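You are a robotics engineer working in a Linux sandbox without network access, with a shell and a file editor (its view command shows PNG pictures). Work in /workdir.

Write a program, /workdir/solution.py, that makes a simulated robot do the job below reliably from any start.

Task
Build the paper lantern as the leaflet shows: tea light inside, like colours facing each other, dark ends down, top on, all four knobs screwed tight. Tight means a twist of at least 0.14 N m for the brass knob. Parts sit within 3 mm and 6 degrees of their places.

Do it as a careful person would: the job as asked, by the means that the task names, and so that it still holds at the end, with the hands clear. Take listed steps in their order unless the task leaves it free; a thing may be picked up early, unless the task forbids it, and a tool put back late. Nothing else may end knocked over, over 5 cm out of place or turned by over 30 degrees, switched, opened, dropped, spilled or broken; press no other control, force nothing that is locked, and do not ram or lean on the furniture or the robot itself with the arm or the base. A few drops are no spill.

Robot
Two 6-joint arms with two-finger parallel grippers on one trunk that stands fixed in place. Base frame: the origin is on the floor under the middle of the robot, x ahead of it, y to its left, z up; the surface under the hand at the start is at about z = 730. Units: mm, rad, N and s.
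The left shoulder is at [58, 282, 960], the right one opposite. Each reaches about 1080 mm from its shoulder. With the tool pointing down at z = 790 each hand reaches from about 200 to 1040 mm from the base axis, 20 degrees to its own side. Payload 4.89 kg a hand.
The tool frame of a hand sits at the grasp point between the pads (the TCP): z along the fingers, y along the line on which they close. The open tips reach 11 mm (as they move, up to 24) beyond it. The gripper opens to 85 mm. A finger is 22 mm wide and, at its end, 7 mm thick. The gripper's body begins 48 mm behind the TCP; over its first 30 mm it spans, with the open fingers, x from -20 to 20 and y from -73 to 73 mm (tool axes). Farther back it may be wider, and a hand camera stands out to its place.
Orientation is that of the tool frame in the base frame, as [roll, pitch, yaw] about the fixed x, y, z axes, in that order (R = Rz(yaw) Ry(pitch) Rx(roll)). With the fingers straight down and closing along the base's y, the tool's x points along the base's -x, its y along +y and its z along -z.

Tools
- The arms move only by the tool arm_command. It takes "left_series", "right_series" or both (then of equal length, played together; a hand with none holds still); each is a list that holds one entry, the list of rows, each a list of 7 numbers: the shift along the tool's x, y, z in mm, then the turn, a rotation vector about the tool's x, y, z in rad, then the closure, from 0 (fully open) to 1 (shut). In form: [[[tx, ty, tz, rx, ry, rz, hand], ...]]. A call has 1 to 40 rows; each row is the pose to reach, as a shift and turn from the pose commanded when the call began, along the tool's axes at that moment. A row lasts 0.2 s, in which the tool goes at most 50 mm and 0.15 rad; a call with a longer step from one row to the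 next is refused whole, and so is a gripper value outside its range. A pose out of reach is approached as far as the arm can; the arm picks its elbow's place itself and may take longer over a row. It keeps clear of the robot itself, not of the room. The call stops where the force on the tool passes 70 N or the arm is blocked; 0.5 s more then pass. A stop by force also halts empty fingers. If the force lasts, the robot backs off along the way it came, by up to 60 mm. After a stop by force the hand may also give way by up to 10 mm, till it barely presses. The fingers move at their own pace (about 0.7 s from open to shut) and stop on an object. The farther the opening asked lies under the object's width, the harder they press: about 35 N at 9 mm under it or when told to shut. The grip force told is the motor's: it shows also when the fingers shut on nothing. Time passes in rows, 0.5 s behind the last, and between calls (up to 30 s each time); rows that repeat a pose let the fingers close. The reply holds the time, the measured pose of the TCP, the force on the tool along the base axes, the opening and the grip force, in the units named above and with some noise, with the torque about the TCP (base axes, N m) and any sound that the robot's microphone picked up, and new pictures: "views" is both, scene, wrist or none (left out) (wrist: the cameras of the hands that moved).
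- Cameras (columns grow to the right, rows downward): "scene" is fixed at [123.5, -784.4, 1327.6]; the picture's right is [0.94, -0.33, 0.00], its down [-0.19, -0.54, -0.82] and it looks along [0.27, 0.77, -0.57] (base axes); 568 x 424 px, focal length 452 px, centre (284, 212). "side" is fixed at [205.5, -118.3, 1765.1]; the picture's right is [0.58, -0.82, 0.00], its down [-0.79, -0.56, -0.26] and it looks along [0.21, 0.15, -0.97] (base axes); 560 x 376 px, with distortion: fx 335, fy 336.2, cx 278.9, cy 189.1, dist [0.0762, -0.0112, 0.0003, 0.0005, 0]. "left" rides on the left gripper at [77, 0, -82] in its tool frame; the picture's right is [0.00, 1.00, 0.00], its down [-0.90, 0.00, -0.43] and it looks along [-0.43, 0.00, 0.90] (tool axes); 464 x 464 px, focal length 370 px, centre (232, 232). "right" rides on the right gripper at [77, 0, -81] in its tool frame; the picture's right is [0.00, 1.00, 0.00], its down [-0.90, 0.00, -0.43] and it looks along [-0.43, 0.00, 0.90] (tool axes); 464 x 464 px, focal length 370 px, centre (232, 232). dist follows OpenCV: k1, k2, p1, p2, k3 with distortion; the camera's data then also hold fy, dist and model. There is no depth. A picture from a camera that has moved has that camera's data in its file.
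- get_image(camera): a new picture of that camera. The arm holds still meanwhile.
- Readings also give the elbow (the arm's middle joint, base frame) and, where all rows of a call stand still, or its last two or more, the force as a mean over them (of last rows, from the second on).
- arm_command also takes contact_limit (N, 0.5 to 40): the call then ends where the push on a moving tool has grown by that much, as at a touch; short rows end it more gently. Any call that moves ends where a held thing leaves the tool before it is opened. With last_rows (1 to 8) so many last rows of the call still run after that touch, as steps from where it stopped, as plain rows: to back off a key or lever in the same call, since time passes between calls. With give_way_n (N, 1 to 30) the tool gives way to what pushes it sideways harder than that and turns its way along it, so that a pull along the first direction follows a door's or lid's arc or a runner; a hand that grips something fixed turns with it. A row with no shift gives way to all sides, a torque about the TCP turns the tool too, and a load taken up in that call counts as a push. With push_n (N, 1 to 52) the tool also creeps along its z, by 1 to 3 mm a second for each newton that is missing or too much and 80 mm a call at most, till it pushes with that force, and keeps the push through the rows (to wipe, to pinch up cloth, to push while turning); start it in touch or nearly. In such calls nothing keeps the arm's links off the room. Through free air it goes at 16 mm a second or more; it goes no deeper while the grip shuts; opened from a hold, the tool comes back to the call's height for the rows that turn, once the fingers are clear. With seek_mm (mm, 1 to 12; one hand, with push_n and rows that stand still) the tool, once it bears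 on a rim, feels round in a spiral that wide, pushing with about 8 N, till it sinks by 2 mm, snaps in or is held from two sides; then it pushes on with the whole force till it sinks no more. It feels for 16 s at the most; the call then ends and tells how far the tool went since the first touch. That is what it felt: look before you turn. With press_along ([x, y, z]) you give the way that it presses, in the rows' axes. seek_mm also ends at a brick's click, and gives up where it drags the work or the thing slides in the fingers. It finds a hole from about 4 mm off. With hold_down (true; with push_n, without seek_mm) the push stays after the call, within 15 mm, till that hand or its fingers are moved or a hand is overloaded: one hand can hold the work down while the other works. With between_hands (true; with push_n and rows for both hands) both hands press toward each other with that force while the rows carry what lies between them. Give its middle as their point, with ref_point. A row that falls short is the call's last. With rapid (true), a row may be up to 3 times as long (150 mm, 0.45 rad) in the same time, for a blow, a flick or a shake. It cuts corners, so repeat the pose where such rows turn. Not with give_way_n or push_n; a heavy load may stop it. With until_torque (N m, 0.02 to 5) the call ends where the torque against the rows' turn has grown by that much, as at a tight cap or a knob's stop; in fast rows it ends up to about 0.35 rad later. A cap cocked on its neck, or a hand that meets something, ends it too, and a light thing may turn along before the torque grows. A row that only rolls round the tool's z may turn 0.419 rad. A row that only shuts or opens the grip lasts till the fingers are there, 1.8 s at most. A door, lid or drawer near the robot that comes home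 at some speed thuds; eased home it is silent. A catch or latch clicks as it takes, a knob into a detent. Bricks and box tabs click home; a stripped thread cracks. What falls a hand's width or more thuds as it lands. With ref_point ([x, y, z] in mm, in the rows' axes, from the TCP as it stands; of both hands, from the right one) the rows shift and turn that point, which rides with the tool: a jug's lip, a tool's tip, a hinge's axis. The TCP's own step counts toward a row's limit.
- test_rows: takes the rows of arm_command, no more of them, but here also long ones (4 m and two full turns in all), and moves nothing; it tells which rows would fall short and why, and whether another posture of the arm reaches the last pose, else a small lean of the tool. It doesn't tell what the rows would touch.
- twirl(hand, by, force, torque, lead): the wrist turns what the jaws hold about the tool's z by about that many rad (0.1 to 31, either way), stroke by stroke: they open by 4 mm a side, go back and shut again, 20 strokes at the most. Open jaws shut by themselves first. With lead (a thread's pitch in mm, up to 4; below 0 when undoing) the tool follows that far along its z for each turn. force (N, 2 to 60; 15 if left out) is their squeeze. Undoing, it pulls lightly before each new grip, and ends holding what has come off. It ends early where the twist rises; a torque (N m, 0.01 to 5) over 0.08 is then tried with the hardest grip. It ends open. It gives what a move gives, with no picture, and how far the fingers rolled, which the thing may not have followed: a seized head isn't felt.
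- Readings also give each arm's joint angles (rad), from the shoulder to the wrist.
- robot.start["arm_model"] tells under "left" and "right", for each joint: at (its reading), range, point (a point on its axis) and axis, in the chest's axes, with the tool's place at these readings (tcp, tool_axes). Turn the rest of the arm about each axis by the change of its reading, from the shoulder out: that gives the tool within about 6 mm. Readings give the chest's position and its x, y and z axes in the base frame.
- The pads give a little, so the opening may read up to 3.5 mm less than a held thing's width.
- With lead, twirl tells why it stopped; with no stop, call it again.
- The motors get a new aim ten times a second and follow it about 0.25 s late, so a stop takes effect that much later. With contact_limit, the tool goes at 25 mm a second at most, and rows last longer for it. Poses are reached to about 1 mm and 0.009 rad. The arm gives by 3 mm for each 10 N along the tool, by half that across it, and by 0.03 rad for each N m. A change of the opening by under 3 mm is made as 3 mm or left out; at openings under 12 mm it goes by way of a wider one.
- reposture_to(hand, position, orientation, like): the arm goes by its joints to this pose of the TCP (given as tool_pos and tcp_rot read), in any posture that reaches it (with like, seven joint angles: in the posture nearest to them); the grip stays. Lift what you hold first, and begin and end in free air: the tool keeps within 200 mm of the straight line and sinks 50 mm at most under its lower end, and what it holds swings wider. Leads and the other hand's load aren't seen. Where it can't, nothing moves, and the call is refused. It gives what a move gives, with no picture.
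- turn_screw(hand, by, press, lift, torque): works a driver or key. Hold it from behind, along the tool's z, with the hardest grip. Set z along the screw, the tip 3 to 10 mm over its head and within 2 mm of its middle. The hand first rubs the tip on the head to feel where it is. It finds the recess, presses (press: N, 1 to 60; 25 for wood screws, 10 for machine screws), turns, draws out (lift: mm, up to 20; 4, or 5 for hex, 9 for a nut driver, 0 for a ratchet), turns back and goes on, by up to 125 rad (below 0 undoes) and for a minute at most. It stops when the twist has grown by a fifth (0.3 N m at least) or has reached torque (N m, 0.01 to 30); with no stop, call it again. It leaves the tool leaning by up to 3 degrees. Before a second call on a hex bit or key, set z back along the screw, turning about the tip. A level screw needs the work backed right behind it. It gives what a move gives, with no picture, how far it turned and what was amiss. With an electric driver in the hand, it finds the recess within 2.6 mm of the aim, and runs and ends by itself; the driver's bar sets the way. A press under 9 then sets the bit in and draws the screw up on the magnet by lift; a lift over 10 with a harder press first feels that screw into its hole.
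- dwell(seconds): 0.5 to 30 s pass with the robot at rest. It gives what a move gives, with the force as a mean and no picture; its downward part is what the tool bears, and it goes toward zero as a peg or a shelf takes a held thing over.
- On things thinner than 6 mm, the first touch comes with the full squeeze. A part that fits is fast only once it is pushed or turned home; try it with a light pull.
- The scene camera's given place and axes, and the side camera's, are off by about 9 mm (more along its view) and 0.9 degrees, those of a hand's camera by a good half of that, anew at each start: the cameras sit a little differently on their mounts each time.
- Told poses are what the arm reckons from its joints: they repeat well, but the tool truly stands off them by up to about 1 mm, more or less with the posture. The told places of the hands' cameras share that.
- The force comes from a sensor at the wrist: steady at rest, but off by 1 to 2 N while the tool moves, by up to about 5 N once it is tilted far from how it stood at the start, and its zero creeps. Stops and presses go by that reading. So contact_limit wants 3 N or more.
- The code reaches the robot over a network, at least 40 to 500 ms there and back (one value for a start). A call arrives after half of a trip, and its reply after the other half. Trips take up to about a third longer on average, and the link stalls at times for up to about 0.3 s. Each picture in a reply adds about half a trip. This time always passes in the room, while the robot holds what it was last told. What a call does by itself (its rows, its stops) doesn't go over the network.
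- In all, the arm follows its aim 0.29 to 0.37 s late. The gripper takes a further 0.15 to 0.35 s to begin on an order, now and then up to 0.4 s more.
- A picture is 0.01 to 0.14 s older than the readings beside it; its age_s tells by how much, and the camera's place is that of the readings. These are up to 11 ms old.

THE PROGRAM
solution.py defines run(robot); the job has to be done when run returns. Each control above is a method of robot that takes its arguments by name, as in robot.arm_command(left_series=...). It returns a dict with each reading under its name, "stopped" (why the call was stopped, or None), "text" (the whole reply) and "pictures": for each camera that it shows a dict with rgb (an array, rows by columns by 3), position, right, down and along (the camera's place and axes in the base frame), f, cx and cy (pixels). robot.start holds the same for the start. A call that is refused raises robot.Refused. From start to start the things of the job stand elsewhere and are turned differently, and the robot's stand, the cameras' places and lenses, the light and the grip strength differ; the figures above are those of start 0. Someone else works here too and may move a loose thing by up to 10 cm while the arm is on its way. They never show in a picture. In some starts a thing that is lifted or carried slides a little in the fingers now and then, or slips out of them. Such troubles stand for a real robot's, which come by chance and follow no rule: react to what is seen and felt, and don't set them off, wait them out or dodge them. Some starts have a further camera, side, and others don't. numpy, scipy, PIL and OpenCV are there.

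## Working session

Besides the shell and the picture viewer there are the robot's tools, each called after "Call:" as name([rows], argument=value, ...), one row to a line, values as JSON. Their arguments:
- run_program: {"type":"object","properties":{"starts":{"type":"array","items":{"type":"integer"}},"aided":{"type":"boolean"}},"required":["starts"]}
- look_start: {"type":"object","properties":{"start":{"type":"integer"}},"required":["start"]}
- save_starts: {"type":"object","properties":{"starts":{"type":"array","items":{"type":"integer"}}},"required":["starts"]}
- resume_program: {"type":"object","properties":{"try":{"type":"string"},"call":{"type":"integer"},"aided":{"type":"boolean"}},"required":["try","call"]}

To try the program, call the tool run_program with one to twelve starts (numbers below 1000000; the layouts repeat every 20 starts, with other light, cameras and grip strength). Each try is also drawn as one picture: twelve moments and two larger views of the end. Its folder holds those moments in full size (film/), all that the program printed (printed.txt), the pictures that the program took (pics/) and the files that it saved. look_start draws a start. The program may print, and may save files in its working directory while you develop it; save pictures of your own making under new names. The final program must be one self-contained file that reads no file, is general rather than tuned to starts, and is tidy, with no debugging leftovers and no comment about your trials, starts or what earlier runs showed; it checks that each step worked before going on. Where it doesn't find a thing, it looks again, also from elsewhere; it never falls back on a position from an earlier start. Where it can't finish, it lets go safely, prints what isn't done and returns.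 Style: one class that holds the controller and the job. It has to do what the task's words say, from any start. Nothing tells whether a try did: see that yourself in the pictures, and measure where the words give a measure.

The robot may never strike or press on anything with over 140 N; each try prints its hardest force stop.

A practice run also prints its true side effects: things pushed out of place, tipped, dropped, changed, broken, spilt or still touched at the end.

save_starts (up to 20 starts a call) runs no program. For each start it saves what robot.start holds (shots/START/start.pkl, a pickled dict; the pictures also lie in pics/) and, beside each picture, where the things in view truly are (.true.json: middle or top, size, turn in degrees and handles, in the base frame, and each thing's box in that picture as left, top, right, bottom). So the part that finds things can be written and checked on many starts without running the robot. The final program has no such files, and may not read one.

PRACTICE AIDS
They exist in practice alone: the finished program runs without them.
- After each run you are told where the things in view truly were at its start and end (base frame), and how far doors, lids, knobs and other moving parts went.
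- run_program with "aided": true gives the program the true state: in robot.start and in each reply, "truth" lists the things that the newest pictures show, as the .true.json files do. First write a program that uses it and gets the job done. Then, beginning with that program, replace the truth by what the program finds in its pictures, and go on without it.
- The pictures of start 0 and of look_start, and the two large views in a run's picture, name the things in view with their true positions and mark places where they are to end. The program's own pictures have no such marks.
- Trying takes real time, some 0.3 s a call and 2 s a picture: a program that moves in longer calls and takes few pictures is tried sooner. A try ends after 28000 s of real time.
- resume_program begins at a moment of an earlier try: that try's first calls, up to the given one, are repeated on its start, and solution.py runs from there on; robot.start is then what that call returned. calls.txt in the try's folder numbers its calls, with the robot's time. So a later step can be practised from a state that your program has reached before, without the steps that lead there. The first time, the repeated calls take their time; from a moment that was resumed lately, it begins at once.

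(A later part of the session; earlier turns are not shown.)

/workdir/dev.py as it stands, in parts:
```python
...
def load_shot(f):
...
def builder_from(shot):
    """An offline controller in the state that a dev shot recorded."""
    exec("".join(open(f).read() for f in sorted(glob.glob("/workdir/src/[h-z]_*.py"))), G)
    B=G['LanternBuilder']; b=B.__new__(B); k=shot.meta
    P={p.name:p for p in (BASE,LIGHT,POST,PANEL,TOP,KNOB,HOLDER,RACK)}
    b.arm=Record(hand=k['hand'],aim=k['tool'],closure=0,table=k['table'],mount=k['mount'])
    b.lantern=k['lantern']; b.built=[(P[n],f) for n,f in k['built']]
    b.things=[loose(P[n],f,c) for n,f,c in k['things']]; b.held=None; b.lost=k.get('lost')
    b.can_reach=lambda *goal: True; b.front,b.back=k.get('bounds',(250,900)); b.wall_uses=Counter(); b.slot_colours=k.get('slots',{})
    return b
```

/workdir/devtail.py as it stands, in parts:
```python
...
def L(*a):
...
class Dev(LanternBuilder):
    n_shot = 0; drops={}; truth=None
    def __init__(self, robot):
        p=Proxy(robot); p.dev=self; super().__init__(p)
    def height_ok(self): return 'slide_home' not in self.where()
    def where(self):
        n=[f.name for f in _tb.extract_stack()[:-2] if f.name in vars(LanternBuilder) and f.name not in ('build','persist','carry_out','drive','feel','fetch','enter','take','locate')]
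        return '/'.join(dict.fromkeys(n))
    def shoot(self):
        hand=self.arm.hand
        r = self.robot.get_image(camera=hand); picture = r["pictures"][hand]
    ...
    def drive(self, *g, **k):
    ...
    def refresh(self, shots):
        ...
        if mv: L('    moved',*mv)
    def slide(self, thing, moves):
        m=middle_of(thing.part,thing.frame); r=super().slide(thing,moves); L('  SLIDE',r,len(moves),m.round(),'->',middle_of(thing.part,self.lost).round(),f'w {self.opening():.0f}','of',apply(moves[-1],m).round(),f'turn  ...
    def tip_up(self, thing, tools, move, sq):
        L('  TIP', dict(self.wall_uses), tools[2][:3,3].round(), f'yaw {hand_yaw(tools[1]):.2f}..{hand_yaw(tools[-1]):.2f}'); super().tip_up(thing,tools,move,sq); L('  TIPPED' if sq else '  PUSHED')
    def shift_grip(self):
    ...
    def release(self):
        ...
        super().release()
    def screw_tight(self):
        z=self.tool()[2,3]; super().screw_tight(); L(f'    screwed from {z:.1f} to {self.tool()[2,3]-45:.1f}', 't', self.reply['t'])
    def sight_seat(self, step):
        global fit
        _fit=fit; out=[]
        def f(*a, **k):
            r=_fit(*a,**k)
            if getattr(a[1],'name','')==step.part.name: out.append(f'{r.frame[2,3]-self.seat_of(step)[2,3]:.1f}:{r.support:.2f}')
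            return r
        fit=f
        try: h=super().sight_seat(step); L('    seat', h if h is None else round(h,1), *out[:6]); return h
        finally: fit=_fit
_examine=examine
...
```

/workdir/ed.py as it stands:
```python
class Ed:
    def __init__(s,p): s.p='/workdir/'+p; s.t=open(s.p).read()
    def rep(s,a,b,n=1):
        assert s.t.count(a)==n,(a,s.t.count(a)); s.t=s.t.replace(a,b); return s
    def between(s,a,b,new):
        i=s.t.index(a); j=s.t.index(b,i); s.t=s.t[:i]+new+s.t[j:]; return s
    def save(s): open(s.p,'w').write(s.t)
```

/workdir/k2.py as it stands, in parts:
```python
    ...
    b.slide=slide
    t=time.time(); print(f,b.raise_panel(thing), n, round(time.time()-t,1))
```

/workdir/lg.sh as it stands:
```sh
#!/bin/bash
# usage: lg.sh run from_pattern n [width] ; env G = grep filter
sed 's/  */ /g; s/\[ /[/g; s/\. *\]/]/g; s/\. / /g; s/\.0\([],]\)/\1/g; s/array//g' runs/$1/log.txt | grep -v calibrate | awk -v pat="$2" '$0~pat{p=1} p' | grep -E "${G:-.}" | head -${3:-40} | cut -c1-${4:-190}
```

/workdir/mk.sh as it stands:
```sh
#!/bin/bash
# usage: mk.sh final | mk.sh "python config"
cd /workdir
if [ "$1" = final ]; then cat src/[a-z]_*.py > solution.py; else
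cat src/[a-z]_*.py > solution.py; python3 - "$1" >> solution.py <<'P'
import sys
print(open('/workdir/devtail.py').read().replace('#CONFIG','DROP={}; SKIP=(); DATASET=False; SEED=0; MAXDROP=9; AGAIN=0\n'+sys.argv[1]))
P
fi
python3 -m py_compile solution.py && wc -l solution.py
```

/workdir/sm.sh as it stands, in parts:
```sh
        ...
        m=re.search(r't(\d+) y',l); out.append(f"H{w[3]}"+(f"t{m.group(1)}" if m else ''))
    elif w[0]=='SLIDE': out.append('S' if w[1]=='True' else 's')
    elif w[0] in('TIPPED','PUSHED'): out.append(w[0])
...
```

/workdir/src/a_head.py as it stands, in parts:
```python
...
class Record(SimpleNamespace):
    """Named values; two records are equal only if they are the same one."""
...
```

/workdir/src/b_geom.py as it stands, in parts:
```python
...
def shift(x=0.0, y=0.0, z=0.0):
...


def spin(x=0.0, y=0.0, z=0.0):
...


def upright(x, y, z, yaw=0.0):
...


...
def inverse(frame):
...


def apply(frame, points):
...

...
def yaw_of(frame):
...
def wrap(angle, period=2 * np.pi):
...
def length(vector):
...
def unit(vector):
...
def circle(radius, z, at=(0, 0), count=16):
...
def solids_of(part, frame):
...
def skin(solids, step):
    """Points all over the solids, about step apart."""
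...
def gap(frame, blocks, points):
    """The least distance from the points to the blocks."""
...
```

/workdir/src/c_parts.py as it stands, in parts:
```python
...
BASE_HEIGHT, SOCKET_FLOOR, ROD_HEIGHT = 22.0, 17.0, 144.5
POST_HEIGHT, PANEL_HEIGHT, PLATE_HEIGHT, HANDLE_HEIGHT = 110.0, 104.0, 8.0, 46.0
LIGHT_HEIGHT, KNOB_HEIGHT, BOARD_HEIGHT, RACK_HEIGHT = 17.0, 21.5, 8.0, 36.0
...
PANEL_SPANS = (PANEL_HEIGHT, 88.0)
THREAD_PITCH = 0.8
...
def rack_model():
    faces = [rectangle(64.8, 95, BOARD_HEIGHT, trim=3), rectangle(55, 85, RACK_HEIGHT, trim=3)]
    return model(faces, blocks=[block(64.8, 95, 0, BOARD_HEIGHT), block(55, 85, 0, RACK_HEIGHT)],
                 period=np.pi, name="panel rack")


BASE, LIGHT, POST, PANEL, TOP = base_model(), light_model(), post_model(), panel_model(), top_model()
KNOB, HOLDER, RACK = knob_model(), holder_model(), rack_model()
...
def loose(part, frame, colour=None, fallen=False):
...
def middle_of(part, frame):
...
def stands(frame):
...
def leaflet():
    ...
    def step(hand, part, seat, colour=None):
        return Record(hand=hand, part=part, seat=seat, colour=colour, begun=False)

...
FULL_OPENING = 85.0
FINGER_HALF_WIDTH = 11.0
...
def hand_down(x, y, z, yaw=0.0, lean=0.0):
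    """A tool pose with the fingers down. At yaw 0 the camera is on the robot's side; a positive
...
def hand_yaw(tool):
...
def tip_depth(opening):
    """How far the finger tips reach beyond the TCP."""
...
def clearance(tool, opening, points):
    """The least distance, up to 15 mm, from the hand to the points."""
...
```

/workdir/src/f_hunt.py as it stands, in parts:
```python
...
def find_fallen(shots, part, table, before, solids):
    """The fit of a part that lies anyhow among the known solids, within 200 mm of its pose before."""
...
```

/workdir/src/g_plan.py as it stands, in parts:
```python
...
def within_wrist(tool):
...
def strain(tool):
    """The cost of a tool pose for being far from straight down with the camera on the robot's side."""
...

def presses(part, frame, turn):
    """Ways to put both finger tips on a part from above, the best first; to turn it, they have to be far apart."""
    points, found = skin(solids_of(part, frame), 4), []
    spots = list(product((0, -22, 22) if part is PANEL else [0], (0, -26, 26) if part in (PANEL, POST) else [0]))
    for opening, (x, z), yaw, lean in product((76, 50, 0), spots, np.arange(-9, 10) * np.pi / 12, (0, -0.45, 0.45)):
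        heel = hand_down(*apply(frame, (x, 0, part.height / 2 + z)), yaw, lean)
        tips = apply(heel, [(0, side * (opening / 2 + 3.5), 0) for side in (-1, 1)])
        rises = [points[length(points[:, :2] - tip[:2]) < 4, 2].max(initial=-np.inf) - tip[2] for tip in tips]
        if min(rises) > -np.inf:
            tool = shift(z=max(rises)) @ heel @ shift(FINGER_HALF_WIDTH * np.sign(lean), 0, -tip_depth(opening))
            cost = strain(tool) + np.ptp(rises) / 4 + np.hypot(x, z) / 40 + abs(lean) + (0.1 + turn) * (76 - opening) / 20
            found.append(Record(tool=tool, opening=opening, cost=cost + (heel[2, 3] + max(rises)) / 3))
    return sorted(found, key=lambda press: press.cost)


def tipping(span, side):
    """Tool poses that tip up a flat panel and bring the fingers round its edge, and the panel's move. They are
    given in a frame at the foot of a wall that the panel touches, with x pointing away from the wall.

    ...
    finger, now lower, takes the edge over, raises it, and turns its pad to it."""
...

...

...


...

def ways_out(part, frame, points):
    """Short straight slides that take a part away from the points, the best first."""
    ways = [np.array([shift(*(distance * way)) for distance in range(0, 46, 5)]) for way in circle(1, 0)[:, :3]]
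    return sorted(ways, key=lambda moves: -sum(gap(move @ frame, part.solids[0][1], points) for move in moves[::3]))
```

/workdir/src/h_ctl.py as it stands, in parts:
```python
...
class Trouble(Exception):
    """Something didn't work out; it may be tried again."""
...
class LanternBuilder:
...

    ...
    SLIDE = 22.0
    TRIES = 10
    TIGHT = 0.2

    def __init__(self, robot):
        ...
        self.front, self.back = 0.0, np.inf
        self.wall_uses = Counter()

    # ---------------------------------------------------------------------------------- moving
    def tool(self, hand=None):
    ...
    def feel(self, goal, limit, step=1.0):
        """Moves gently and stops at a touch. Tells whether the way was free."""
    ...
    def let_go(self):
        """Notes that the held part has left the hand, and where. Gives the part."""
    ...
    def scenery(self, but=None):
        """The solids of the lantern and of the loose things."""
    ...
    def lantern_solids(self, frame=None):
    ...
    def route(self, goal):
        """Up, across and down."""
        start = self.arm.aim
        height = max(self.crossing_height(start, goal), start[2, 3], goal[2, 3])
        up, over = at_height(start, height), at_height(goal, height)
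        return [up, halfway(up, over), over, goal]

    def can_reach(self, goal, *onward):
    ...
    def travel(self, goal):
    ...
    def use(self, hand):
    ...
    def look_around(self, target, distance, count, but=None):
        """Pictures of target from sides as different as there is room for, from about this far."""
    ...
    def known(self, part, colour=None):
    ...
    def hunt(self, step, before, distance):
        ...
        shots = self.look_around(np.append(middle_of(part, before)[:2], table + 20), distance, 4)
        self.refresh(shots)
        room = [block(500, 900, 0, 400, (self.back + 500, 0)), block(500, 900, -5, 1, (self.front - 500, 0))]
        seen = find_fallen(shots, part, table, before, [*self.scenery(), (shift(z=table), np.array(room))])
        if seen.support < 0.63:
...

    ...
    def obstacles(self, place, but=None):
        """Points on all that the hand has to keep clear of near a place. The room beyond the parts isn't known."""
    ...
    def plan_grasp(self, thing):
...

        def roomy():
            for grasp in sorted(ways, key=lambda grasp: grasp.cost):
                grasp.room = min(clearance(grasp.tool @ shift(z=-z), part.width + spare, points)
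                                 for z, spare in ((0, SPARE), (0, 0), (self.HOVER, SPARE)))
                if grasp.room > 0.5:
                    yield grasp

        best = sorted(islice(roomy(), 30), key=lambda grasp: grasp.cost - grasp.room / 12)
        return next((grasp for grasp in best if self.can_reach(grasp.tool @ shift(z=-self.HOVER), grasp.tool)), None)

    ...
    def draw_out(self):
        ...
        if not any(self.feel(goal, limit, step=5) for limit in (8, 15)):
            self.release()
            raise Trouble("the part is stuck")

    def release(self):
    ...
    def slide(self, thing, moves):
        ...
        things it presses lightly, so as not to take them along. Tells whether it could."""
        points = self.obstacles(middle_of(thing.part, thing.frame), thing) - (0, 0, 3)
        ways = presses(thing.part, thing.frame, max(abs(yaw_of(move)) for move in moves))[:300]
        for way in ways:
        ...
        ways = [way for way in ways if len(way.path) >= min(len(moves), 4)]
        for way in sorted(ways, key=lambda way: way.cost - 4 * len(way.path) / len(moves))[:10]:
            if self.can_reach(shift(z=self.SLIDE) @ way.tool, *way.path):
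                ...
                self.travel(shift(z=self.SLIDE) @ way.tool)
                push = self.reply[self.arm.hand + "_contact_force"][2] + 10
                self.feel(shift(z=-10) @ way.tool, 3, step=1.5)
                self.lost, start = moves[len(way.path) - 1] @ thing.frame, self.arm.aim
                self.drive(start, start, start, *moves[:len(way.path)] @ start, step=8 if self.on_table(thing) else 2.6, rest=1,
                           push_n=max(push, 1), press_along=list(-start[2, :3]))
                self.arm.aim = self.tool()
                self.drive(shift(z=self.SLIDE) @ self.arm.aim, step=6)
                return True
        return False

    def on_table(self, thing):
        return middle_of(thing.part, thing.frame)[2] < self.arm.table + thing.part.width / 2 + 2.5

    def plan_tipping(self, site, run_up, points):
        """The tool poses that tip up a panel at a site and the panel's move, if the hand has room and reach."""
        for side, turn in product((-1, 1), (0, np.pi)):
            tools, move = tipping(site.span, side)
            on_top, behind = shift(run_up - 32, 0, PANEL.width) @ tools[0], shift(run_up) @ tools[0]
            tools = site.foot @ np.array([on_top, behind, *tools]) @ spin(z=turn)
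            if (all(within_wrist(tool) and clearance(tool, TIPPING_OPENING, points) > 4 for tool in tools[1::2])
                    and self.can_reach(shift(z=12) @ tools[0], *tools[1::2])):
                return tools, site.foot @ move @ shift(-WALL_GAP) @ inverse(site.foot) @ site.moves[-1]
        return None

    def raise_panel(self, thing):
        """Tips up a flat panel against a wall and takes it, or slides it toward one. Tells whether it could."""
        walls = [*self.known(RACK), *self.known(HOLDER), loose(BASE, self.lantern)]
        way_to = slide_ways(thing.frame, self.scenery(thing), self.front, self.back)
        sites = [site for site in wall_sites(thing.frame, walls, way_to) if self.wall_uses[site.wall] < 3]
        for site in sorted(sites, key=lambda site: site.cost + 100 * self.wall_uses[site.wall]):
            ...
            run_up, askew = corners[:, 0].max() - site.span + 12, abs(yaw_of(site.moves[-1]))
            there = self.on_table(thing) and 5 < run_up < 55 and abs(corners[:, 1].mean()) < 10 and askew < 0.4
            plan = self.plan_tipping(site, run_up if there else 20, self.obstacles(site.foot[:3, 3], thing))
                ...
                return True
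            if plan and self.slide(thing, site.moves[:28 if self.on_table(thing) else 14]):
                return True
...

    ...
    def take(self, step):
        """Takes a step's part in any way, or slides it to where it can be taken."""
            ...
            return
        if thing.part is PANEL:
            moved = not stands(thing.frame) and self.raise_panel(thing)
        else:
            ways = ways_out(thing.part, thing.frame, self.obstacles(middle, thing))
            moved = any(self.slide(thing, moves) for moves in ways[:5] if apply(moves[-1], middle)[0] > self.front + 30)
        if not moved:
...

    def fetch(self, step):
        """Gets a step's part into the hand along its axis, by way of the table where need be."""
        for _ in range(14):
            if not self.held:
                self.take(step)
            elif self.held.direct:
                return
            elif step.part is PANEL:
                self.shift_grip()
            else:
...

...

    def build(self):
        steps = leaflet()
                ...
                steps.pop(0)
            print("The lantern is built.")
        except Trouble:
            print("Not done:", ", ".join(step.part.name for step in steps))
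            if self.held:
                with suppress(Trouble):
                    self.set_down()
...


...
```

```bash
cd /workdir && python3 - <<'E'
from ed import Ed
e=Ed('src/g_plan.py')
e.rep('''    spots = list(product((0, -22, 22) if part is PANEL else [0], (0, -26, 26) if part in (PANEL, POST) else [0]))
    for opening, (x, z), yaw, lean in product((76, 50, 0), spots, np.arange(-9, 10) * np.pi / 12, (0, -0.45, 0.45)):
        heel = hand_down(*apply(frame, (x, 0, part.height / 2 + z)), yaw, lean)
''','''    spots = product((0, -22, 22) if part in (PANEL, RACK) else [0], (-67, -22, 22, 67) if part is RACK else [0],
                    (0, -26, 26) if part in (PANEL, POST) else [0])
    for opening, spot, yaw, lean in product((76, 50, 0), spots, np.arange(-9, 10) * np.pi / 12, (0, -0.45, 0.45)):
        heel = hand_down(*middle_of(part, frame @ shift(*spot)), yaw, lean)
''')
e.rep('''            cost = strain(tool) + np.ptp(rises) / 4 + np.hypot(x, z) / 40 + abs(lean) + (0.1 + turn) * (76 - opening) / 20
            found.append(Record(tool=tool, opening=opening, cost=cost + (heel[2, 3] + max(rises)) / 3))''',
'''            cost = strain(tool) + np.ptp(rises) / 4 + length(spot) / 40 + abs(lean) + (0.1 + turn) * (76 - opening) / 20
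            found.append(Record(tool=tool, opening=opening, cost=cost))''')
e.between('def ways_out(','''    return sorted(ways, key=lambda moves: -sum(gap''','''def straight(way, distance):
    """Level moves in steps of 5 mm."""
    return np.array([shift(*(unit(way[:2]) * along)) for along in np.arange(0, distance + 1, 5)])


def ways_down(frame, fixed, movable, front):
    """Straight slides that take a tilted panel off what it rests on. They end at the fixed points and shove the
    movable ones as little as they can. A cost of 100 is that of staying."""
    def meeting(move, points):
        across, rise, along = apply(inverse(move @ frame @ shift(z=PANEL_HEIGHT / 2)), points).T
        beyond = np.maximum(np.abs(across) - PANEL_SPANS[1] / 2, np.abs(along) - PANEL_SPANS[0] / 2)
        return np.any((beyond < -2) & (rise * np.sign(frame[2, 1]) > 2.5)), np.sum(beyond < 2)

    def overlap(move):
        return meeting(move, fixed)[1] + meeting(move, movable)[1]

    for k, way in enumerate(circle(1, 0, count=24)[:, :3]):
        moves = list(takewhile(lambda move: not meeting(move, fixed)[0] and middle_of(PANEL, move @ frame)[0] > front + 35,
                               straight(way, 150)))
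        shoves = np.cumsum([meeting(move, movable)[0] for move in moves])
        costs = [100 * overlap(move) / max(overlap(shift()), 1) + 12 * shoves[n] + n for n, move in enumerate(moves)]
        if len(costs) > 1:
            yield Record(number=k, moves=straight(way, 5 * np.argmin(costs[1:]) + 15), cost=min(costs[1:]))


def ways_out(part, frame, points):
    """Short straight slides that take a part away from the points, the best first."""
    ways = [straight(way, 45) for way in circle(1, 0)[:, :3]]
''')
e.save()
e=Ed('src/c_parts.py')
e.rep('''period=np.pi, name="panel rack")''','''period=np.pi, name="panel rack", height=RACK_HEIGHT)''').save()
e=Ed('src/h_ctl.py')
e.rep("        self.wall_uses = Counter()\n","        self.uses = Counter()\n        self.homes = {}\n")
e.t=e.t.replace('self.wall_uses','self.uses')
e.between('    def slide(self','        points = self.obstacles(middle_of(thing.part, thing.frame), thing) - (0, 0, 3)','''    def slide(self, thing, moves):
        """Presses the finger tips on a thing and drags it by these moves, as far as the hand has room. Tells
        whether it could."""
''')
e.rep('''[2] + 10
''','''[2] + 12
''')
e.rep('''                self.lost, start = moves[len(way.path) - 1] @ thing.frame, self.arm.aim
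                self.drive(start, start, start, *moves[:len(way.path)] @ start, step=8 if self.on_table(thing) else 2.6, rest=1,
                           push_n=max(push, 1), press_along=list(-start[2, :3]))
''','''                start = self.arm.aim
                self.drive(start, start, start, *moves[:len(way.path)] @ start, step=4, rest=1,
                           push_n=push, press_along=list(-start[2, :3]))
''')
e.rep('''                self.drive(shift(z=self.SLIDE) @ self.arm.aim, step=6)
                return True
        return False

    def on_table(self, thing):
        return middle_of(thing.part, thing.frame)[2] < self.arm.table + thing.part.width / 2 + 2.5
''','''                self.drive(shift(z=self.SLIDE) @ self.arm.aim, step=6)
                if thing.fallen:
                    self.lost = moves[len(way.path) - 1] @ thing.frame
                return True
        return False

    def lay_flat(self, thing):
        """Slides a tilted panel off what it rests on. Where it is wedged in, the rack is drawn back a little.
        Tells whether it could."""
        middle, fixed = middle_of(PANEL, thing.frame), self.lantern_solids()
        ways = list(ways_down(thing.frame, skin(fixed, 4), skin(self.scenery(thing)[len(fixed):], 4), self.front))
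        for way in ways:
            way.thing, way.name = thing, (*np.round(middle[:2] / 25), way.number // 2)
        for rack in self.known(RACK):
            away = (rack.frame - self.lantern)[:3, 3]
            if length(middle - rack.frame[:3, 3]) < 170 and length(rack.frame[:3, 3] - self.homes[RACK][:3, 3]) < 30:
                ways.append(Record(thing=rack, name="rack", moves=straight(away, 40), cost=60))
        for way in sorted(ways, key=lambda way: way.cost + 40 * self.uses[way.name])[:8]:
            if self.slide(way.thing, way.moves):
                self.uses[way.name] += 1
                return True
        return False
''')
e.rep("there = self.on_table(thing) and 5 < run_up","there = 5 < run_up")
e.rep("site.moves[:28 if self.on_table(thing) else 14]","site.moves[:28]")
e.rep('''        if thing.part is PANEL:
            moved = not stands(thing.frame) and self.raise_panel(thing)
''','''        if thing.part is PANEL:
            flat = middle[2] < self.arm.table + 3.6
            moved = not stands(thing.frame) and (self.raise_panel(thing) if flat else self.lay_flat(thing))
''')
e.rep('''        self.refresh(shots)
        room =''','''        self.refresh(shots)
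        self.homes = {thing.part: thing.frame for thing in self.things if thing.part in (RACK, HOLDER)} | self.homes
        room =''')
e.rep('''    def build(self):''','''    def put_back(self, part):
        """Slides the rack or the holder back if it was shoved aside for a fallen part."""
        self.use("left" if part is RACK else "right")
        self.things = [thing for thing in self.things if thing.part in (RACK, HOLDER)]
        for thing, _ in product(self.known(part), range(3)):
            self.refresh(self.look_around(thing.frame[:3, 3], 380, 2))
            way, turn = (self.homes[part] - thing.frame)[:3, 3], wrap(yaw_of(self.homes[part]) - yaw_of(thing.frame), np.pi)
            if length(way) < 30 and abs(turn) < 0.3:
                return
            self.slide(thing, np.array([shift(*(thing.frame[:3, 3] + share * way)) @ spin(z=share * turn)
                                        @ shift(*-thing.frame[:3, 3]) for share in np.linspace(0, 1, 12)]))
        print(f"The {part.name} couldn't be put back.")

    def build(self):''')
e.rep('''            print("The lantern is built.")
''','''            print("The lantern is built.")
            for part in self.homes:
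                with suppress(Trouble):
                    self.put_back(part)
''')
e.save()
e=Ed('devtail.py'); e.t=e.t.replace('wall_uses','uses'); e.rep("L('  SLIDE',r,len(moves),m.round(),'->',middle_of(thing.part,self.lost).round()","L('  SLIDE',thing.part.name[-5:],r,len(moves),m.round(),'->',middle_of(thing.part,self.lost).round()"); e.save()
e=Ed('x0.py'); e.rep("b.wall_uses=Counter()","b.uses=Counter(); b.homes={}").save()
e=Ed('dev.py'); e.rep("b.wall_uses=Counter()","b.uses=Counter(); b.homes={t.part:t.frame for t in b.things}").save()
e=Ed('sm.sh'); e.rep("w[1]=='True' else 's'","w[2]=='True' else 's'").save()
E
sed -i 's/print(f,b.raise_panel(thing), n/print(f,b.lay_flat(thing), n/; s/if r or n\[0\]<4: print(.  slide.,r/if r or n[0]<4: print("  slide",t.part.name,r/' k2.py; python3 k2.py
```

```text
  travel [634. 179. 784.] [ 0.  0. -1.] 1.05 0
  slide panel True 7 [633. 154. 743.] -> [648. 180. 743.] [648. 180. 743.] 0.0
038_start13/s004 True [1] 1.8
  slide panel rack False 9 [481. 130. 749.] ->  [484. 170. 749.] 0.0
039_start9/s004 False [1] 1.4
  travel [544. 257. 800.] [ 0.  0. -1.] 1.31 50
  slide panel True 14 [544. 257. 754.] -> [576. 314. 754.] [576. 314. 754.] 0.0
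037_start10/s073 True [1] 3.4
  travel [442. 207. 787.] [ 0. -0. -1.] -0.79 0
  slide panel True 21 [461. 191. 744.] -> [361. 191. 744.] [361. 191. 744.] 0.0
037_start14/s060 True [1] 2.2
```

```bash
cd /workdir && python3 - <<'E'
from ed import Ed
e=Ed('src/g_plan.py')
e.rep("(rise * np.sign(frame[2, 1]) > 2.5))","(np.abs(rise * np.sign(frame[2, 1]) - 6) < 3.5))").save()
e=Ed('src/h_ctl.py')
e.between("        ways = presses(thing.part, thing.frame, max(","        for way in sorted(ways, key=lambda way: way.cost - 4 *",'''
        def roomy():
            for way in presses(thing.part, thing.frame, max(abs(yaw_of(move)) for move in moves)):
                way.path = list(takewhile(lambda tool: within_wrist(tool) and clearance(tool, way.opening, points) > 2,
                                          moves @ way.tool))
                if len(way.path) >= min(len(moves), 4):
                    yield way

''')
e.rep("for way in sorted(ways, key=lambda way: way.cost - 4 *","for way in sorted(islice(roomy(), 80), key=lambda way: way.cost - 4 *")
e.save()
E
python3 k2.py
```

```text
  travel [634. 179. 784.] [ 0.  0. -1.] 1.05 0
  slide panel True 7 [633. 154. 743.] -> [648. 180. 743.] [648. 180. 743.] 0.0
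038_start13/s004 True [1] 2.1
  travel [375. 228. 803.] [ 0.  0. -1.] -0.0 76
  slide panel rack True 9 [481. 130. 749.] -> [481. 130. 749.] [484. 170. 749.] 0.0
039_start9/s004 True [1] 3.9
  travel [544. 257. 800.] [ 0.  0. -1.] 1.31 50
  slide panel True 14 [544. 257. 754.] -> [576. 314. 754.] [576. 314. 754.] 0.0
037_start10/s073 True [1] 1.9
  travel [442. 207. 787.] [ 0. -0. -1.] -0.79 0
  slide panel True 21 [461. 191. 744.] -> [361. 191. 744.] [361. 191. 744.] 0.0
037_start14/s060 True [1] 2.9
```

```bash
cd /workdir && python3 - <<'E'
from ed import Ed
e=Ed('src/h_ctl.py')
e.rep('''        for _ in range(14):
            if not self.held:
                self.take(step)
            elif self.held.direct:
                return
            elif step.part is PANEL:
''','''        while not (self.held and self.held.direct):
            step.handlings += 1
            if step.handlings > self.HANDLINGS:
                raise Trouble(f"the {step.part.name} couldn't be stood up")
            if not self.held:
                self.take(step)
            elif step.part is PANEL:
''')
e.rep('''                self.release()
        raise Trouble(f"the {step.part.name} couldn't be stood up")
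''','''                self.release()
''')
e.rep("    TRIES = 10\n","    TRIES = 12\n    HANDLINGS = 45\n")
e.save()
e=Ed('src/c_parts.py'); e.rep("begun=False)","begun=False, handlings=0)").save()
e=Ed('devtail.py')
e.rep("    def screw_tight(self):\n","""    def screw_tight(self):
        if NOSCREW:
            self.let_go(); self.reply=self.robot.twirl(hand=self.arm.hand, by=6.5, lead=THREAD_PITCH, torque=self.TIGHT); self.arm.aim=self.tool(); return self.release()
""")
e.rep("*out[:6]); return h\n","*out[:6]); return 0 if NOSCREW and step.part is KNOB and h is not None else h\n")
e.rep("    n_shot = 0; drops={}; truth=None\n","    n_shot = 0; drops={}; truth=None; HANDLINGS=HANDLINGS; TRIES=TRIES\n")
e.save()
e=Ed('mk.sh'); e.rep("AGAIN=0\\n","AGAIN=0; NOSCREW=0; HANDLINGS=20; TRIES=6\\n").save()
E
./mk.sh "ROUNDS=4" && cat x0.py x4.py >> solution.py
```

```text
2125 solution.py
```

Call:
resume_program(try="037_start13", call=219, aided=true)

```text
start 13: the program ran to its end; ended at 586 s after 89 calls; force stops 0; side effects: none; picture: runs/042_start13/film.png
truly, at the start (base frame, mm): lantern base middle [573.0, 49.0, 802.0], turned -97.0 degrees; battery tea light middle [587.0, -180.0, 756.0], turned -90.0 degrees; grooved post middle [652.0, -105.0, 793.0], turned -90.0 degrees; grooved post middle [652.0, -155.0, 793.0], turned -90.0 degrees; grooved post middle [652.0, -205.0, 793.0], turned -90.0 degrees; grooved post middle [652.0, -255.0, 793.0], turned -90.0 degrees; orange paper panel middle [527.0, 300.0, 790.0], turned -94.0 degrees; pink paper panel middle [572.0, 297.0, 790.0], turned -94.0 degrees; orange paper panel middle [616.0, 294.0, 790.0], turned -94.0 degrees; pink paper panel middle [661.0, 291.0, 790.0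], turned -94.0 degrees; lantern top middle [756.0, 102.0, 753.0], turned -92.0 degrees; brass knob middle [525.0, -105.0, 749.0], turned -90.0 degrees; brass knob middle [442.0, -265.0, 741.0], turned 167.0 degrees; brass knob middle [456.0, -180.0, 741.0], turned -62.0 degrees; brass knob middle [562.0, -243.0, 749.0], turned -172.0 degrees; panel holder middle [594.0, 296.0, 748.0], turned -94.0 degrees
truly, at the end (base frame, mm): lantern base middle [573.0, 49.0, 802.0], turned -97.0 degrees; battery tea light middle [587.0, -180.0, 756.0], turned -90.0 degrees; grooved post middle [629.0, 92.0, 802.0], turned 174.0 degrees; grooved post middle [617.0, -7.0, 802.0], turned -7.0 degrees; grooved post middle [530.0, 105.0, 802.0], turned -97.0 degrees; grooved post middle [518.0, 6.0, 802.0], turned -98.0 degrees; orange paper panel middle [527.0, 301.0, 790.0], turned -94.0 degrees; pink paper panel middle [572.0, 298.0, 790.0], turned -94.0 degrees; orange paper panel middle [628.0, 158.0, 743.0], turned 176.0 degrees; pink paper panel middle [661.0, 293.0, 790.0], turned -94.0 degrees; lantern top middle [756.0, 102.0, 753.0], turned -92.0 degrees; brass knob middle [525.0, -105.0, 749.0], turned -90.0 degrees; brass knob middle [442.0, -265.0, 741.0], turned 167.0 degrees; brass knob middle [456.0, -180.0, 741.0], turned -62.0 degrees; brass knob middle [562.0, -243.0, 749.0], turned -172.0 degrees; panel holder middle [594.0, 296.0, 748.0], turned -94.0 degrees
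```

Call:
resume_program(try="037_start9", call=177, aided=true)

```text
start 9: the program ran to its end; ended at 532 s after 95 calls; force stops 0; side effects: none; picture: runs/043_start9/film.png
truly, at the start (base frame, mm): lantern base middle [422.0, 15.0, 802.0], turned -101.0 degrees; battery tea light middle [437.0, -230.0, 756.0], turned -90.0 degrees; grooved post middle [502.0, -155.0, 793.0], turned -90.0 degrees; grooved post middle [502.0, -205.0, 793.0], turned -90.0 degrees; grooved post middle [502.0, -255.0, 793.0], turned -90.0 degrees; grooved post middle [502.0, -305.0, 793.0], turned -90.0 degrees; orange paper panel middle [373.0, 228.0, 790.0], turned -81.0 degrees; pink paper panel middle [418.0, 235.0, 790.0], turned -81.0 degrees; orange paper panel middle [462.0, 242.0, 790.0], turned -81.0 degrees; pink paper panel middle [507.0, 249.0, 790.0], turned -81.0 degrees; lantern top middle [589.0, 68.0, 753.0], turned -90.0 degrees; brass knob middle [375.0, -155.0, 749.0], turned -90.0 degrees; brass knob middle [586.0, -224.0, 741.0], turned -22.0 degrees; brass knob middle [534.0, -314.0, 749.0], turned -90.0 degrees; brass knob middle [287.0, -215.0, 741.0], turned -20.0 degrees; post holder middle [440.0, -230.0, 749.0], turned -90.0 degrees
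truly, at the end (base frame, mm): lantern base middle [422.0, 15.0, 802.0], turned -101.0 degrees; battery tea light middle [437.0, -230.0, 756.0], turned -90.0 degrees; grooved post middle [481.0, 54.0, 802.0], turned 169.0 degrees; grooved post middle [462.0, -44.0, 802.0], turned 169.0 degrees; grooved post middle [383.0, 74.0, 802.0], turned 169.0 degrees; grooved post middle [363.0, -24.0, 802.0], turned -101.0 degrees; orange paper panel middle [444.0, 139.0, 735.0], turned -11.0 degrees; pink paper panel middle [421.0, 266.0, 790.0], turned -82.0 degrees; orange paper panel middle [466.0, 272.0, 790.0], turned -82.0 degrees; pink paper panel middle [510.0, 278.0, 790.0], turned -82.0 degrees; lantern top middle [567.0, 93.0, 753.0], turned -79.0 degrees; brass knob middle [375.0, -155.0, 749.0], turned -90.0 degrees; brass knob middle [586.0, -224.0, 741.0], turned -22.0 degrees; brass knob middle [534.0, -314.0, 749.0], turned -90.0 degrees; brass knob middle [287.0, -215.0, 741.0], turned -20.0 degrees; panel holder middle [444.0, 269.0, 748.0], turned -82.0 degrees
```

```bash
cd /workdir; for r in $(ls runs | tail -2); do echo == $r; G='HUNT|SLIDE|TIP|moved|TROUBLE|HELD|rack' ./lg.sh $r . 30 170; done
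```

```text
== 042_start13
 HUNT s3 sup 0.92 n 579 m 3.9 [633 154 743] axis [-0.05 -0.97 0.22] ny 0.98 TRUE [632, 153, 743] t77 y177.0
 SLIDE panel True 7 [633 154 743] -> [648 180 743] w 0 of [648 180 743] turn 0.00 cpu 12
 HUNT s7 sup 0.88 n 558 m 3.9 [634 154 742] axis [-0.05 -0.97 0.22] ny 0.98 TRUE [634, 154, 743] t77 y177.0
 SLIDE panel True 7 [634 154 742] -> [626 183 742] w 0 of [626 183 742] turn 0.00 cpu 25
 HUNT s11 sup 0.91 n 570 m 3.9 [634 156 743] axis [-0.05 -0.97 0.22] ny 0.98 TRUE [633, 155, 743] t77 y177.0
 SLIDE panel True 7 [634 156 743] -> [619 182 743] w 0 of [619 182 743] turn 0.00 cpu 36
 HUNT s15 sup 0.89 n 558 m 3.8 [633 157 743] axis [-0.06 -0.97 0.22] ny 0.98 TRUE [632, 157, 743] t78 y176.0
 SLIDE panel True 10 [633 157 743] -> [594 180 743] w 0 of [594 180 743] turn 0.00 cpu 47
[('post holder', ([1., 0])), ('top', ([0., 1])), ('panel rack', ([1., 1]))]
== 043_start9
 HUNT s3 sup 0.89 n 569 m 3.8 [481 131 749] axis [0.32 0.92 0.25] ny 0.96 TRUE [480, 130, 750] t75 y-17.0
 SLIDE rack True 9 [441 239 748] -> [470 99 740] w 75 of [444 279 748] turn 0.00 cpu 13
 moved ('panel rack', ([3.4, 29.4]), -0.6)
 HUNT s7 sup 0.94 n 578 m 4.0 [481 130 735] axis [0.3 0.95 -0] ny 1.00 TRUE [480, 130, 735] t90 y-17.0
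 SLIDE panel True 6 [481 130 735] -> [459 142 735] w 50 of [459 142 735] turn 0.00 cpu 23
 moved ('top', ([-12.7, 14.2]), 3.3)
 HUNT s11 sup 0.91 n 570 m 3.9 [463 138 735] axis [0.25 0.97 -0] ny 1.00 TRUE [462, 139, 735] t90 y-14.0
 SLIDE panel True 5 [463 138 735] -> [444 133 735] w 50 of [444 133 735] turn 0.00 cpu 38
 moved ('top', ([-8., 4]), 5.8)
 HUNT s15 sup 0.95 n 655 m 4.2 [448 135 735] axis [0.25 0.97 -0] ny 1.00 TRUE [447, 135, 735] t90 y-15.0
 SLIDE panel True 4 [448 135 735] -> [437 145 735] w 50 of [437 145 735] turn 0.00 cpu 53
[('post holder', ([0., 0])), ('top', ([-20., 17])), ('panel rack', ([4., 30]))]
```

```bash
cd /workdir && python3 - <<'E'
from ed import Ed
e=Ed('src/g_plan.py')
e.between('def presses(','def tipping(','''def tips_at(point, opening):
    """Ways to put the finger tips at a point from above."""
    for yaw, lean in product(np.arange(-9, 10) * np.pi / 12, (0, -0.45, 0.45)):
        heel = hand_down(*point, yaw, lean)
        tool = heel @ shift(FINGER_HALF_WIDTH * np.sign(lean), 0, -tip_depth(opening))
        yield Record(heel=heel, tool=tool, opening=opening, cost=strain(tool) + abs(lean))


def presses(part, frame, turn):
    """Ways to press both finger tips on a flat thing; to turn it, they have to be far apart."""
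    blocks = part.solids[0][1][-1 if part is RACK else 0]
    spots = product((0, -22, 22), (-67, -22, 22, 67), [0]) if part is not PANEL else product((0, -22, 22), [0], (0, -26, 26))
    for opening, spot in product((76, 50, 0), spots):
        point = apply(frame, blocks.mean(axis=0) + spot)
        for way in tips_at((*point[:2], apply(frame, blocks)[:, 2].max()), opening):
            tips = apply(way.heel, [(0, side * (opening / 2 + 3.5), 1) for side in (-1, 1)])
            if all(gap(frame, blocks[None], [tip]) < 2 for tip in tips):
                way.cost += length(spot) / 40 + (0.1 + turn) * (76 - opening) / 20
                yield way


def shoves(part, frame, heading, table):
    """Ways to set the shut fingers down behind a part, on the table or on a thing, to push it along heading."""
    axes = upright(*middle_of(part, frame)[:2], table, np.arctan2(heading[1], heading[0]))
    points = apply(inverse(axes), skin(solids_of(part, frame), 2))
    for aside, level in product((0, -18, 18, -36, 36), (0, BOARD_HEIGHT, BASE_HEIGHT, RACK_HEIGHT)):
        x, y, z = (points[np.abs(points[:, 1] - aside) < 14] - (0, aside, level)).T
        rear = x - np.sqrt(14 ** 2 - y ** 2)
        if len(x) > 20 and z[rear < rear.min() + 3].max() > (3 if level else 0):
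            for way in tips_at(apply(axes, (rear.min() - 3, aside, level + 1)), 0):
                way.cost += abs(aside) / 15 + level / 20
                yield way


''')
e.save()
e=Ed('src/h_ctl.py')
e.between('    def slide(self','    def lay_flat(','''    def begin_stroke(self, thing, ways, moves):
        """Sets the finger tips down in one of the ways, from which the hand has room and reach for many of the
        moves. Gives the tool's poses for these; none if there is no such way."""
        points = self.obstacles(middle_of(thing.part, thing.frame), thing) - (0, 0, 3)

        def roomy():
            for way in sorted(ways, key=lambda way: way.cost):
                way.path = list(takewhile(lambda tool: within_wrist(tool) and clearance(tool, way.opening, points) > 2,
                                          moves @ way.tool))
                if len(way.path) >= min(len(moves), 5):
                    yield way

        for way in sorted(islice(roomy(), 80), key=lambda way: way.cost - 4 * len(way.path) / len(moves))[:10]:
            if self.can_reach(shift(z=self.SLIDE) @ way.tool, *way.path):
                self.arm.closure = 1 - way.opening / FULL_OPENING
                self.travel(shift(z=self.SLIDE) @ way.tool)
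                self.feel(shift(z=-2.5) @ way.tool, 3, step=1.5)
                if thing.fallen:
                    self.lost = moves[len(way.path) - 1] @ thing.frame
                return list(moves[:len(way.path)] @ self.arm.aim)
        return []

    def slide(self, thing, moves):
        """Presses on a flat thing and drags it by these moves, as far as there is room. Tells whether it could."""
        tools = self.begin_stroke(thing, presses(thing.part, thing.frame, abs(yaw_of(moves[-1]))), moves)
        if tools:
            self.drive(*tools[:1] * 3, *tools, step=5, rest=1, push_n=13, press_along=list(-tools[0][2, :3]))
            self.arm.aim = self.tool()
            self.drive(shift(z=self.SLIDE) @ self.arm.aim, step=6)
        return bool(tools)

    def shove(self, thing, moves):
        """Pushes a part straight on by these moves, as far as there is room. Tells whether it could."""
        tools = self.begin_stroke(thing, shoves(thing.part, thing.frame, moves[-1][:3, 3], self.arm.table), moves)
        if tools:
            self.feel(shift(z=0.4) @ tools[-1], 5, step=3)
            back = shift(*(-4 * unit(moves[-1][:3, 3]))) @ self.arm.aim
            self.drive(back, shift(z=self.SLIDE) @ back, step=6)
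        return bool(tools)

''')
e.rep('''        """Slides a tilted panel off what it rests on. Where it is wedged in''','''        """Pushes a tilted panel off what it rests on. Where it is wedged in''')
e.rep("way.thing, way.name = thing, (*np.round(middle[:2] / 25), way.number // 2)","way.name = (*np.round(middle[:2] / 25), way.number // 2)")
e.rep('''ways.append(Record(thing=rack, name="rack", moves=straight(away, 40), cost=60))''','''ways.append(Record(name=rack, moves=straight(away, 45), cost=60))''')
e.rep('''self.uses[way.name])[:8]:
            if self.slide(way.thing, way.moves):''','''self.uses[way.name]):
            if self.slide(way.name, way.moves) if way.name in self.things else self.shove(thing, way.moves):''')
e.rep("moved = any(self.slide(thing, moves) for moves in ways[:5] if","moved = any(self.shove(thing, moves) for moves in ways[:8] if")
e.save()
e=Ed('devtail.py')
e.rep("    def tip_up(","""    def shove(self, thing, moves):
        m=middle_of(thing.part,thing.frame); r=super().shove(thing,moves)
        if r: L('  SLIDE shove',r,len(moves),m.round(),'->',middle_of(thing.part,self.lost).round(),'of',apply(moves[-1],m).round(), 'tool', self.tool()[:3,3].round(), 'cpu', round(_time.process_time()))
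        return r
    def tip_up(""").save()
E
cat > k2.py <<'E'
from dev import *
for f in ('038_start13/s004','039_start9/s004','043_start9/s008','037_start10/s073','037_start14/s060','037_start14/s168'):
    s=load_shot(f'runs/{f}.pkl'); b=builder_from(s)
    ss=[load_shot(f'runs/{f[:-3]}{int(f[-3:])-k:03d}.pkl') for k in (1,2,3,4)]
    fr=find_fallen(ss,PANEL,b.arm.table,ss[0].meta['lost'],b.scenery()).frame
    thing=loose(PANEL,fr,'orange',True); b.arm.aim=s.tool
    b.travel=lambda g: print('  travel',g[:3,3].round(),g[:3,2].round(2),round(hand_yaw(g),2),round(85*(1-b.arm.closure))); b.feel=lambda *a,**k:0; b.drive=lambda *a,**k:0; b.tool=lambda: s.tool
    sl=b.begin_stroke; n=[0]
    def slide(t,w,m):
        r=sl(t,w,m); n[0]+=1
        if r or n[0]<4: print("  stroke",t.part.name,len(r),len(m),middle_of(PANEL,fr).round(), apply(m[-1],middle_of(PANEL,fr)).round(),round(yaw_of(m[-1]),2))
        return r
    b.begin_stroke=slide
    t=time.time(); print(f,(b.lay_flat if middle_of(PANEL,fr)[2]>b.arm.table+3.6 else b.raise_panel)(thing), n, round(time.time()-t,1))
E
python3 k2.py
```

```text
  stroke panel 0 7 [633. 154. 743.] [648. 180. 743.] 0.0
  stroke panel 0 7 [633. 154. 743.] [641. 183. 743.] 0.0
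  travel [671.  84. 800.] [-0.43  0.   -0.9 ] -0.0 0
  stroke panel 7 7 [633. 154. 743.] [625. 183. 743.] 0.0
038_start13/s004 True [3] 6.2
  travel [375. 228. 803.] [ 0.  0. -1.] -0.0 76
  stroke panel rack 10 10 [481. 130. 749.] [485. 175. 749.] 0.0
039_start9/s004 True [1] 3.0
  stroke panel 0 6 [481. 130. 735.] [459. 142. 735.] 0.0
  stroke panel 0 6 [481. 130. 735.] [463. 147. 735.] 0.0
  stroke panel 0 6 [481. 130. 735.] [469. 151. 735.] 0.0
  travel [551. 148. 779.] [-0.11  0.42 -0.9 ] -1.31 0
  stroke panel 8 8 [481. 130. 735.] [447. 139. 735.] 0.0
043_start9/s008 True [4] 3.2
  travel [511. 200. 813.] [ 0.  0. -1.] -0.0 0
  stroke panel 14 14 [544. 257. 754.] [576. 314. 754.] 0.0
037_start10/s073 True [1] 3.5
  travel [511. 227. 785.] [ 0.  0. -1.] 1.05 0
  stroke panel 21 21 [461. 191. 744.] [361. 191. 744.] 0.0
037_start14/s060 True [1] 2.1
  travel [339. -95. 769.] [ 0.  0. -1.] -0.0 76
  stroke panel 17 17 [339. -95. 732.] [ 341. -167.  732.] -0.14
037_start14/s168 True [1] 1.4
```

```bash
cd /workdir && ./mk.sh "ROUNDS=4" && cat x0.py x4.py >> solution.py
```

```text
2159 solution.py
```

Call:
resume_program(try="037_start13", call=219, aided=true)

```text
start 13: the program ran to its end; ended at 611 s after 93 calls; force stops 0; side effects: none; picture: runs/044_start13/film.png
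truly, at the start (base frame, mm): lantern base middle [573.0, 49.0, 802.0], turned -97.0 degrees; battery tea light middle [587.0, -180.0, 756.0], turned -90.0 degrees; grooved post middle [652.0, -105.0, 793.0], turned -90.0 degrees; grooved post middle [652.0, -155.0, 793.0], turned -90.0 degrees; grooved post middle [652.0, -205.0, 793.0], turned -90.0 degrees; grooved post middle [652.0, -255.0, 793.0], turned -90.0 degrees; orange paper panel middle [527.0, 300.0, 790.0], turned -94.0 degrees; pink paper panel middle [572.0, 297.0, 790.0], turned -94.0 degrees; orange paper panel middle [616.0, 294.0, 790.0], turned -94.0 degrees; pink paper panel middle [661.0, 291.0, 790.0], turned -94.0 degrees; lantern top middle [756.0, 102.0, 753.0], turned -92.0 degrees; brass knob middle [525.0, -105.0, 749.0], turned -90.0 degrees; brass knob middle [442.0, -265.0, 741.0], turned 167.0 degrees; brass knob middle [456.0, -180.0, 741.0], turned -62.0 degrees; brass knob middle [562.0, -243.0, 749.0], turned -172.0 degrees; panel holder middle [594.0, 296.0, 748.0], turned -94.0 degrees
truly, at the end (base frame, mm): lantern base middle [573.0, 49.0, 802.0], turned -97.0 degrees; battery tea light middle [587.0, -180.0, 756.0], turned -90.0 degrees; grooved post middle [629.0, 91.0, 802.0], turned 174.0 degrees; grooved post middle [617.0, -7.0, 802.0], turned -7.0 degrees; grooved post middle [530.0, 104.0, 802.0], turned -97.0 degrees; grooved post middle [518.0, 6.0, 802.0], turned -97.0 degrees; orange paper panel middle [527.0, 300.0, 790.0], turned -94.0 degrees; pink paper panel middle [572.0, 297.0, 790.0], turned -94.0 degrees; orange paper panel middle [453.0, 105.0, 731.0], turned -177.0 degrees; pink paper panel middle [661.0, 291.0, 790.0], turned -94.0 degrees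; lantern top middle [756.0, 102.0, 753.0], turned -92.0 degrees; brass knob middle [525.0, -105.0, 749.0], turned -90.0 degrees; brass knob middle [442.0, -265.0, 741.0], turned 167.0 degrees; brass knob middle [456.0, -180.0, 741.0], turned -62.0 degrees; brass knob middle [562.0, -243.0, 749.0], turned -172.0 degrees; panel holder middle [594.0, 296.0, 748.0], turned -94.0 degrees
```

```bash
cd /workdir; for r in $(ls runs | tail -1); do echo == $r; G='HUNT|SLIDE|TIP|moved|TROUBLE|HELD|rack|stop' ./lg.sh $r . 30 170; done
```

```text
== 044_start13
 HUNT s3 sup 0.92 n 578 m 3.9 [633 154 743] axis [-0.05 -0.97 0.23] ny 0.97 TRUE [632, 153, 743] t77 y177.0
 SLIDE shove True 7 [633 154 743] -> [625 183 743] of [625 183 743] tool [664 109 798] cpu 19
 HUNT s7 sup 0.87 n 541 m 3.9 [629 168 741] axis [0.02 -0.98 0.17] ny 0.98 TRUE [629, 168, 742] t80 y-179.0
 SLIDE shove True 4 [629 168 741] -> [637 181 741] of [637 181 741] tool [576 148 784] cpu 36
 HUNT s11 sup 0.93 n 528 m 4.1 [630 169 731] axis [0.01 -1 -0] ny 1.00 TRUE [629, 168, 731] t90 y-179.0
 stop raise_panel/slide/begin_stroke t=548.8 [651.7 169.4 752.6] goal [651.6 169.2 750.2] F [-1.1, -0.2, 0.8] w 50.4 touch 
 stop raise_panel/slide t=560.4 [546.7 179.6 763.7] goal [549.6 179.7 773.6] F [-0.9, -0.1, -0.7] w 47.5 stopped in row 4 (left hand): the held thing left the tool; the c
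 SLIDE panel True 28 [630 169 731] -> [525 179 731] w 48 of [495 179 731] turn 0.00 cpu 49
 HUNT s15 sup 0.93 n 588 m 4.2 [528 178 731] axis [-0 -1 -0] ny 1.00 TRUE [528, 177, 731] t90 y180.0
 stop raise_panel/slide/begin_stroke t=597.7 [528.5 177.5 746] goal [528.1 177.8 743.6] F [-1.2, -0.4, 1.4] w 76.3 touch 
 stop raise_panel/slide t=610.6 [447.7 102.8 757.7] goal [449.1 103.8 765.7] F [-1.1, 0.2, 0.1] w 76.3 stopped in row 4 (left hand): the held thing left the tool; the com
 SLIDE panel True 28 [528 178 731] -> [448 103 731] w 76 of [448 103 731] turn -0.00 cpu 60
[('post holder', ([1., 1])), ('top', ([0., 1])), ('panel rack', ([0., 0]))]
```

```bash
cd /workdir && ./mk.sh "DROP={'tea light':1.0,'post':0.7,'top':1.0,'knob':0.6}; SKIP=('panel',); MAXDROP=2; NOSCREW=1; HANDLINGS=10; TRIES=5"
```

```text
2159 solution.py
```

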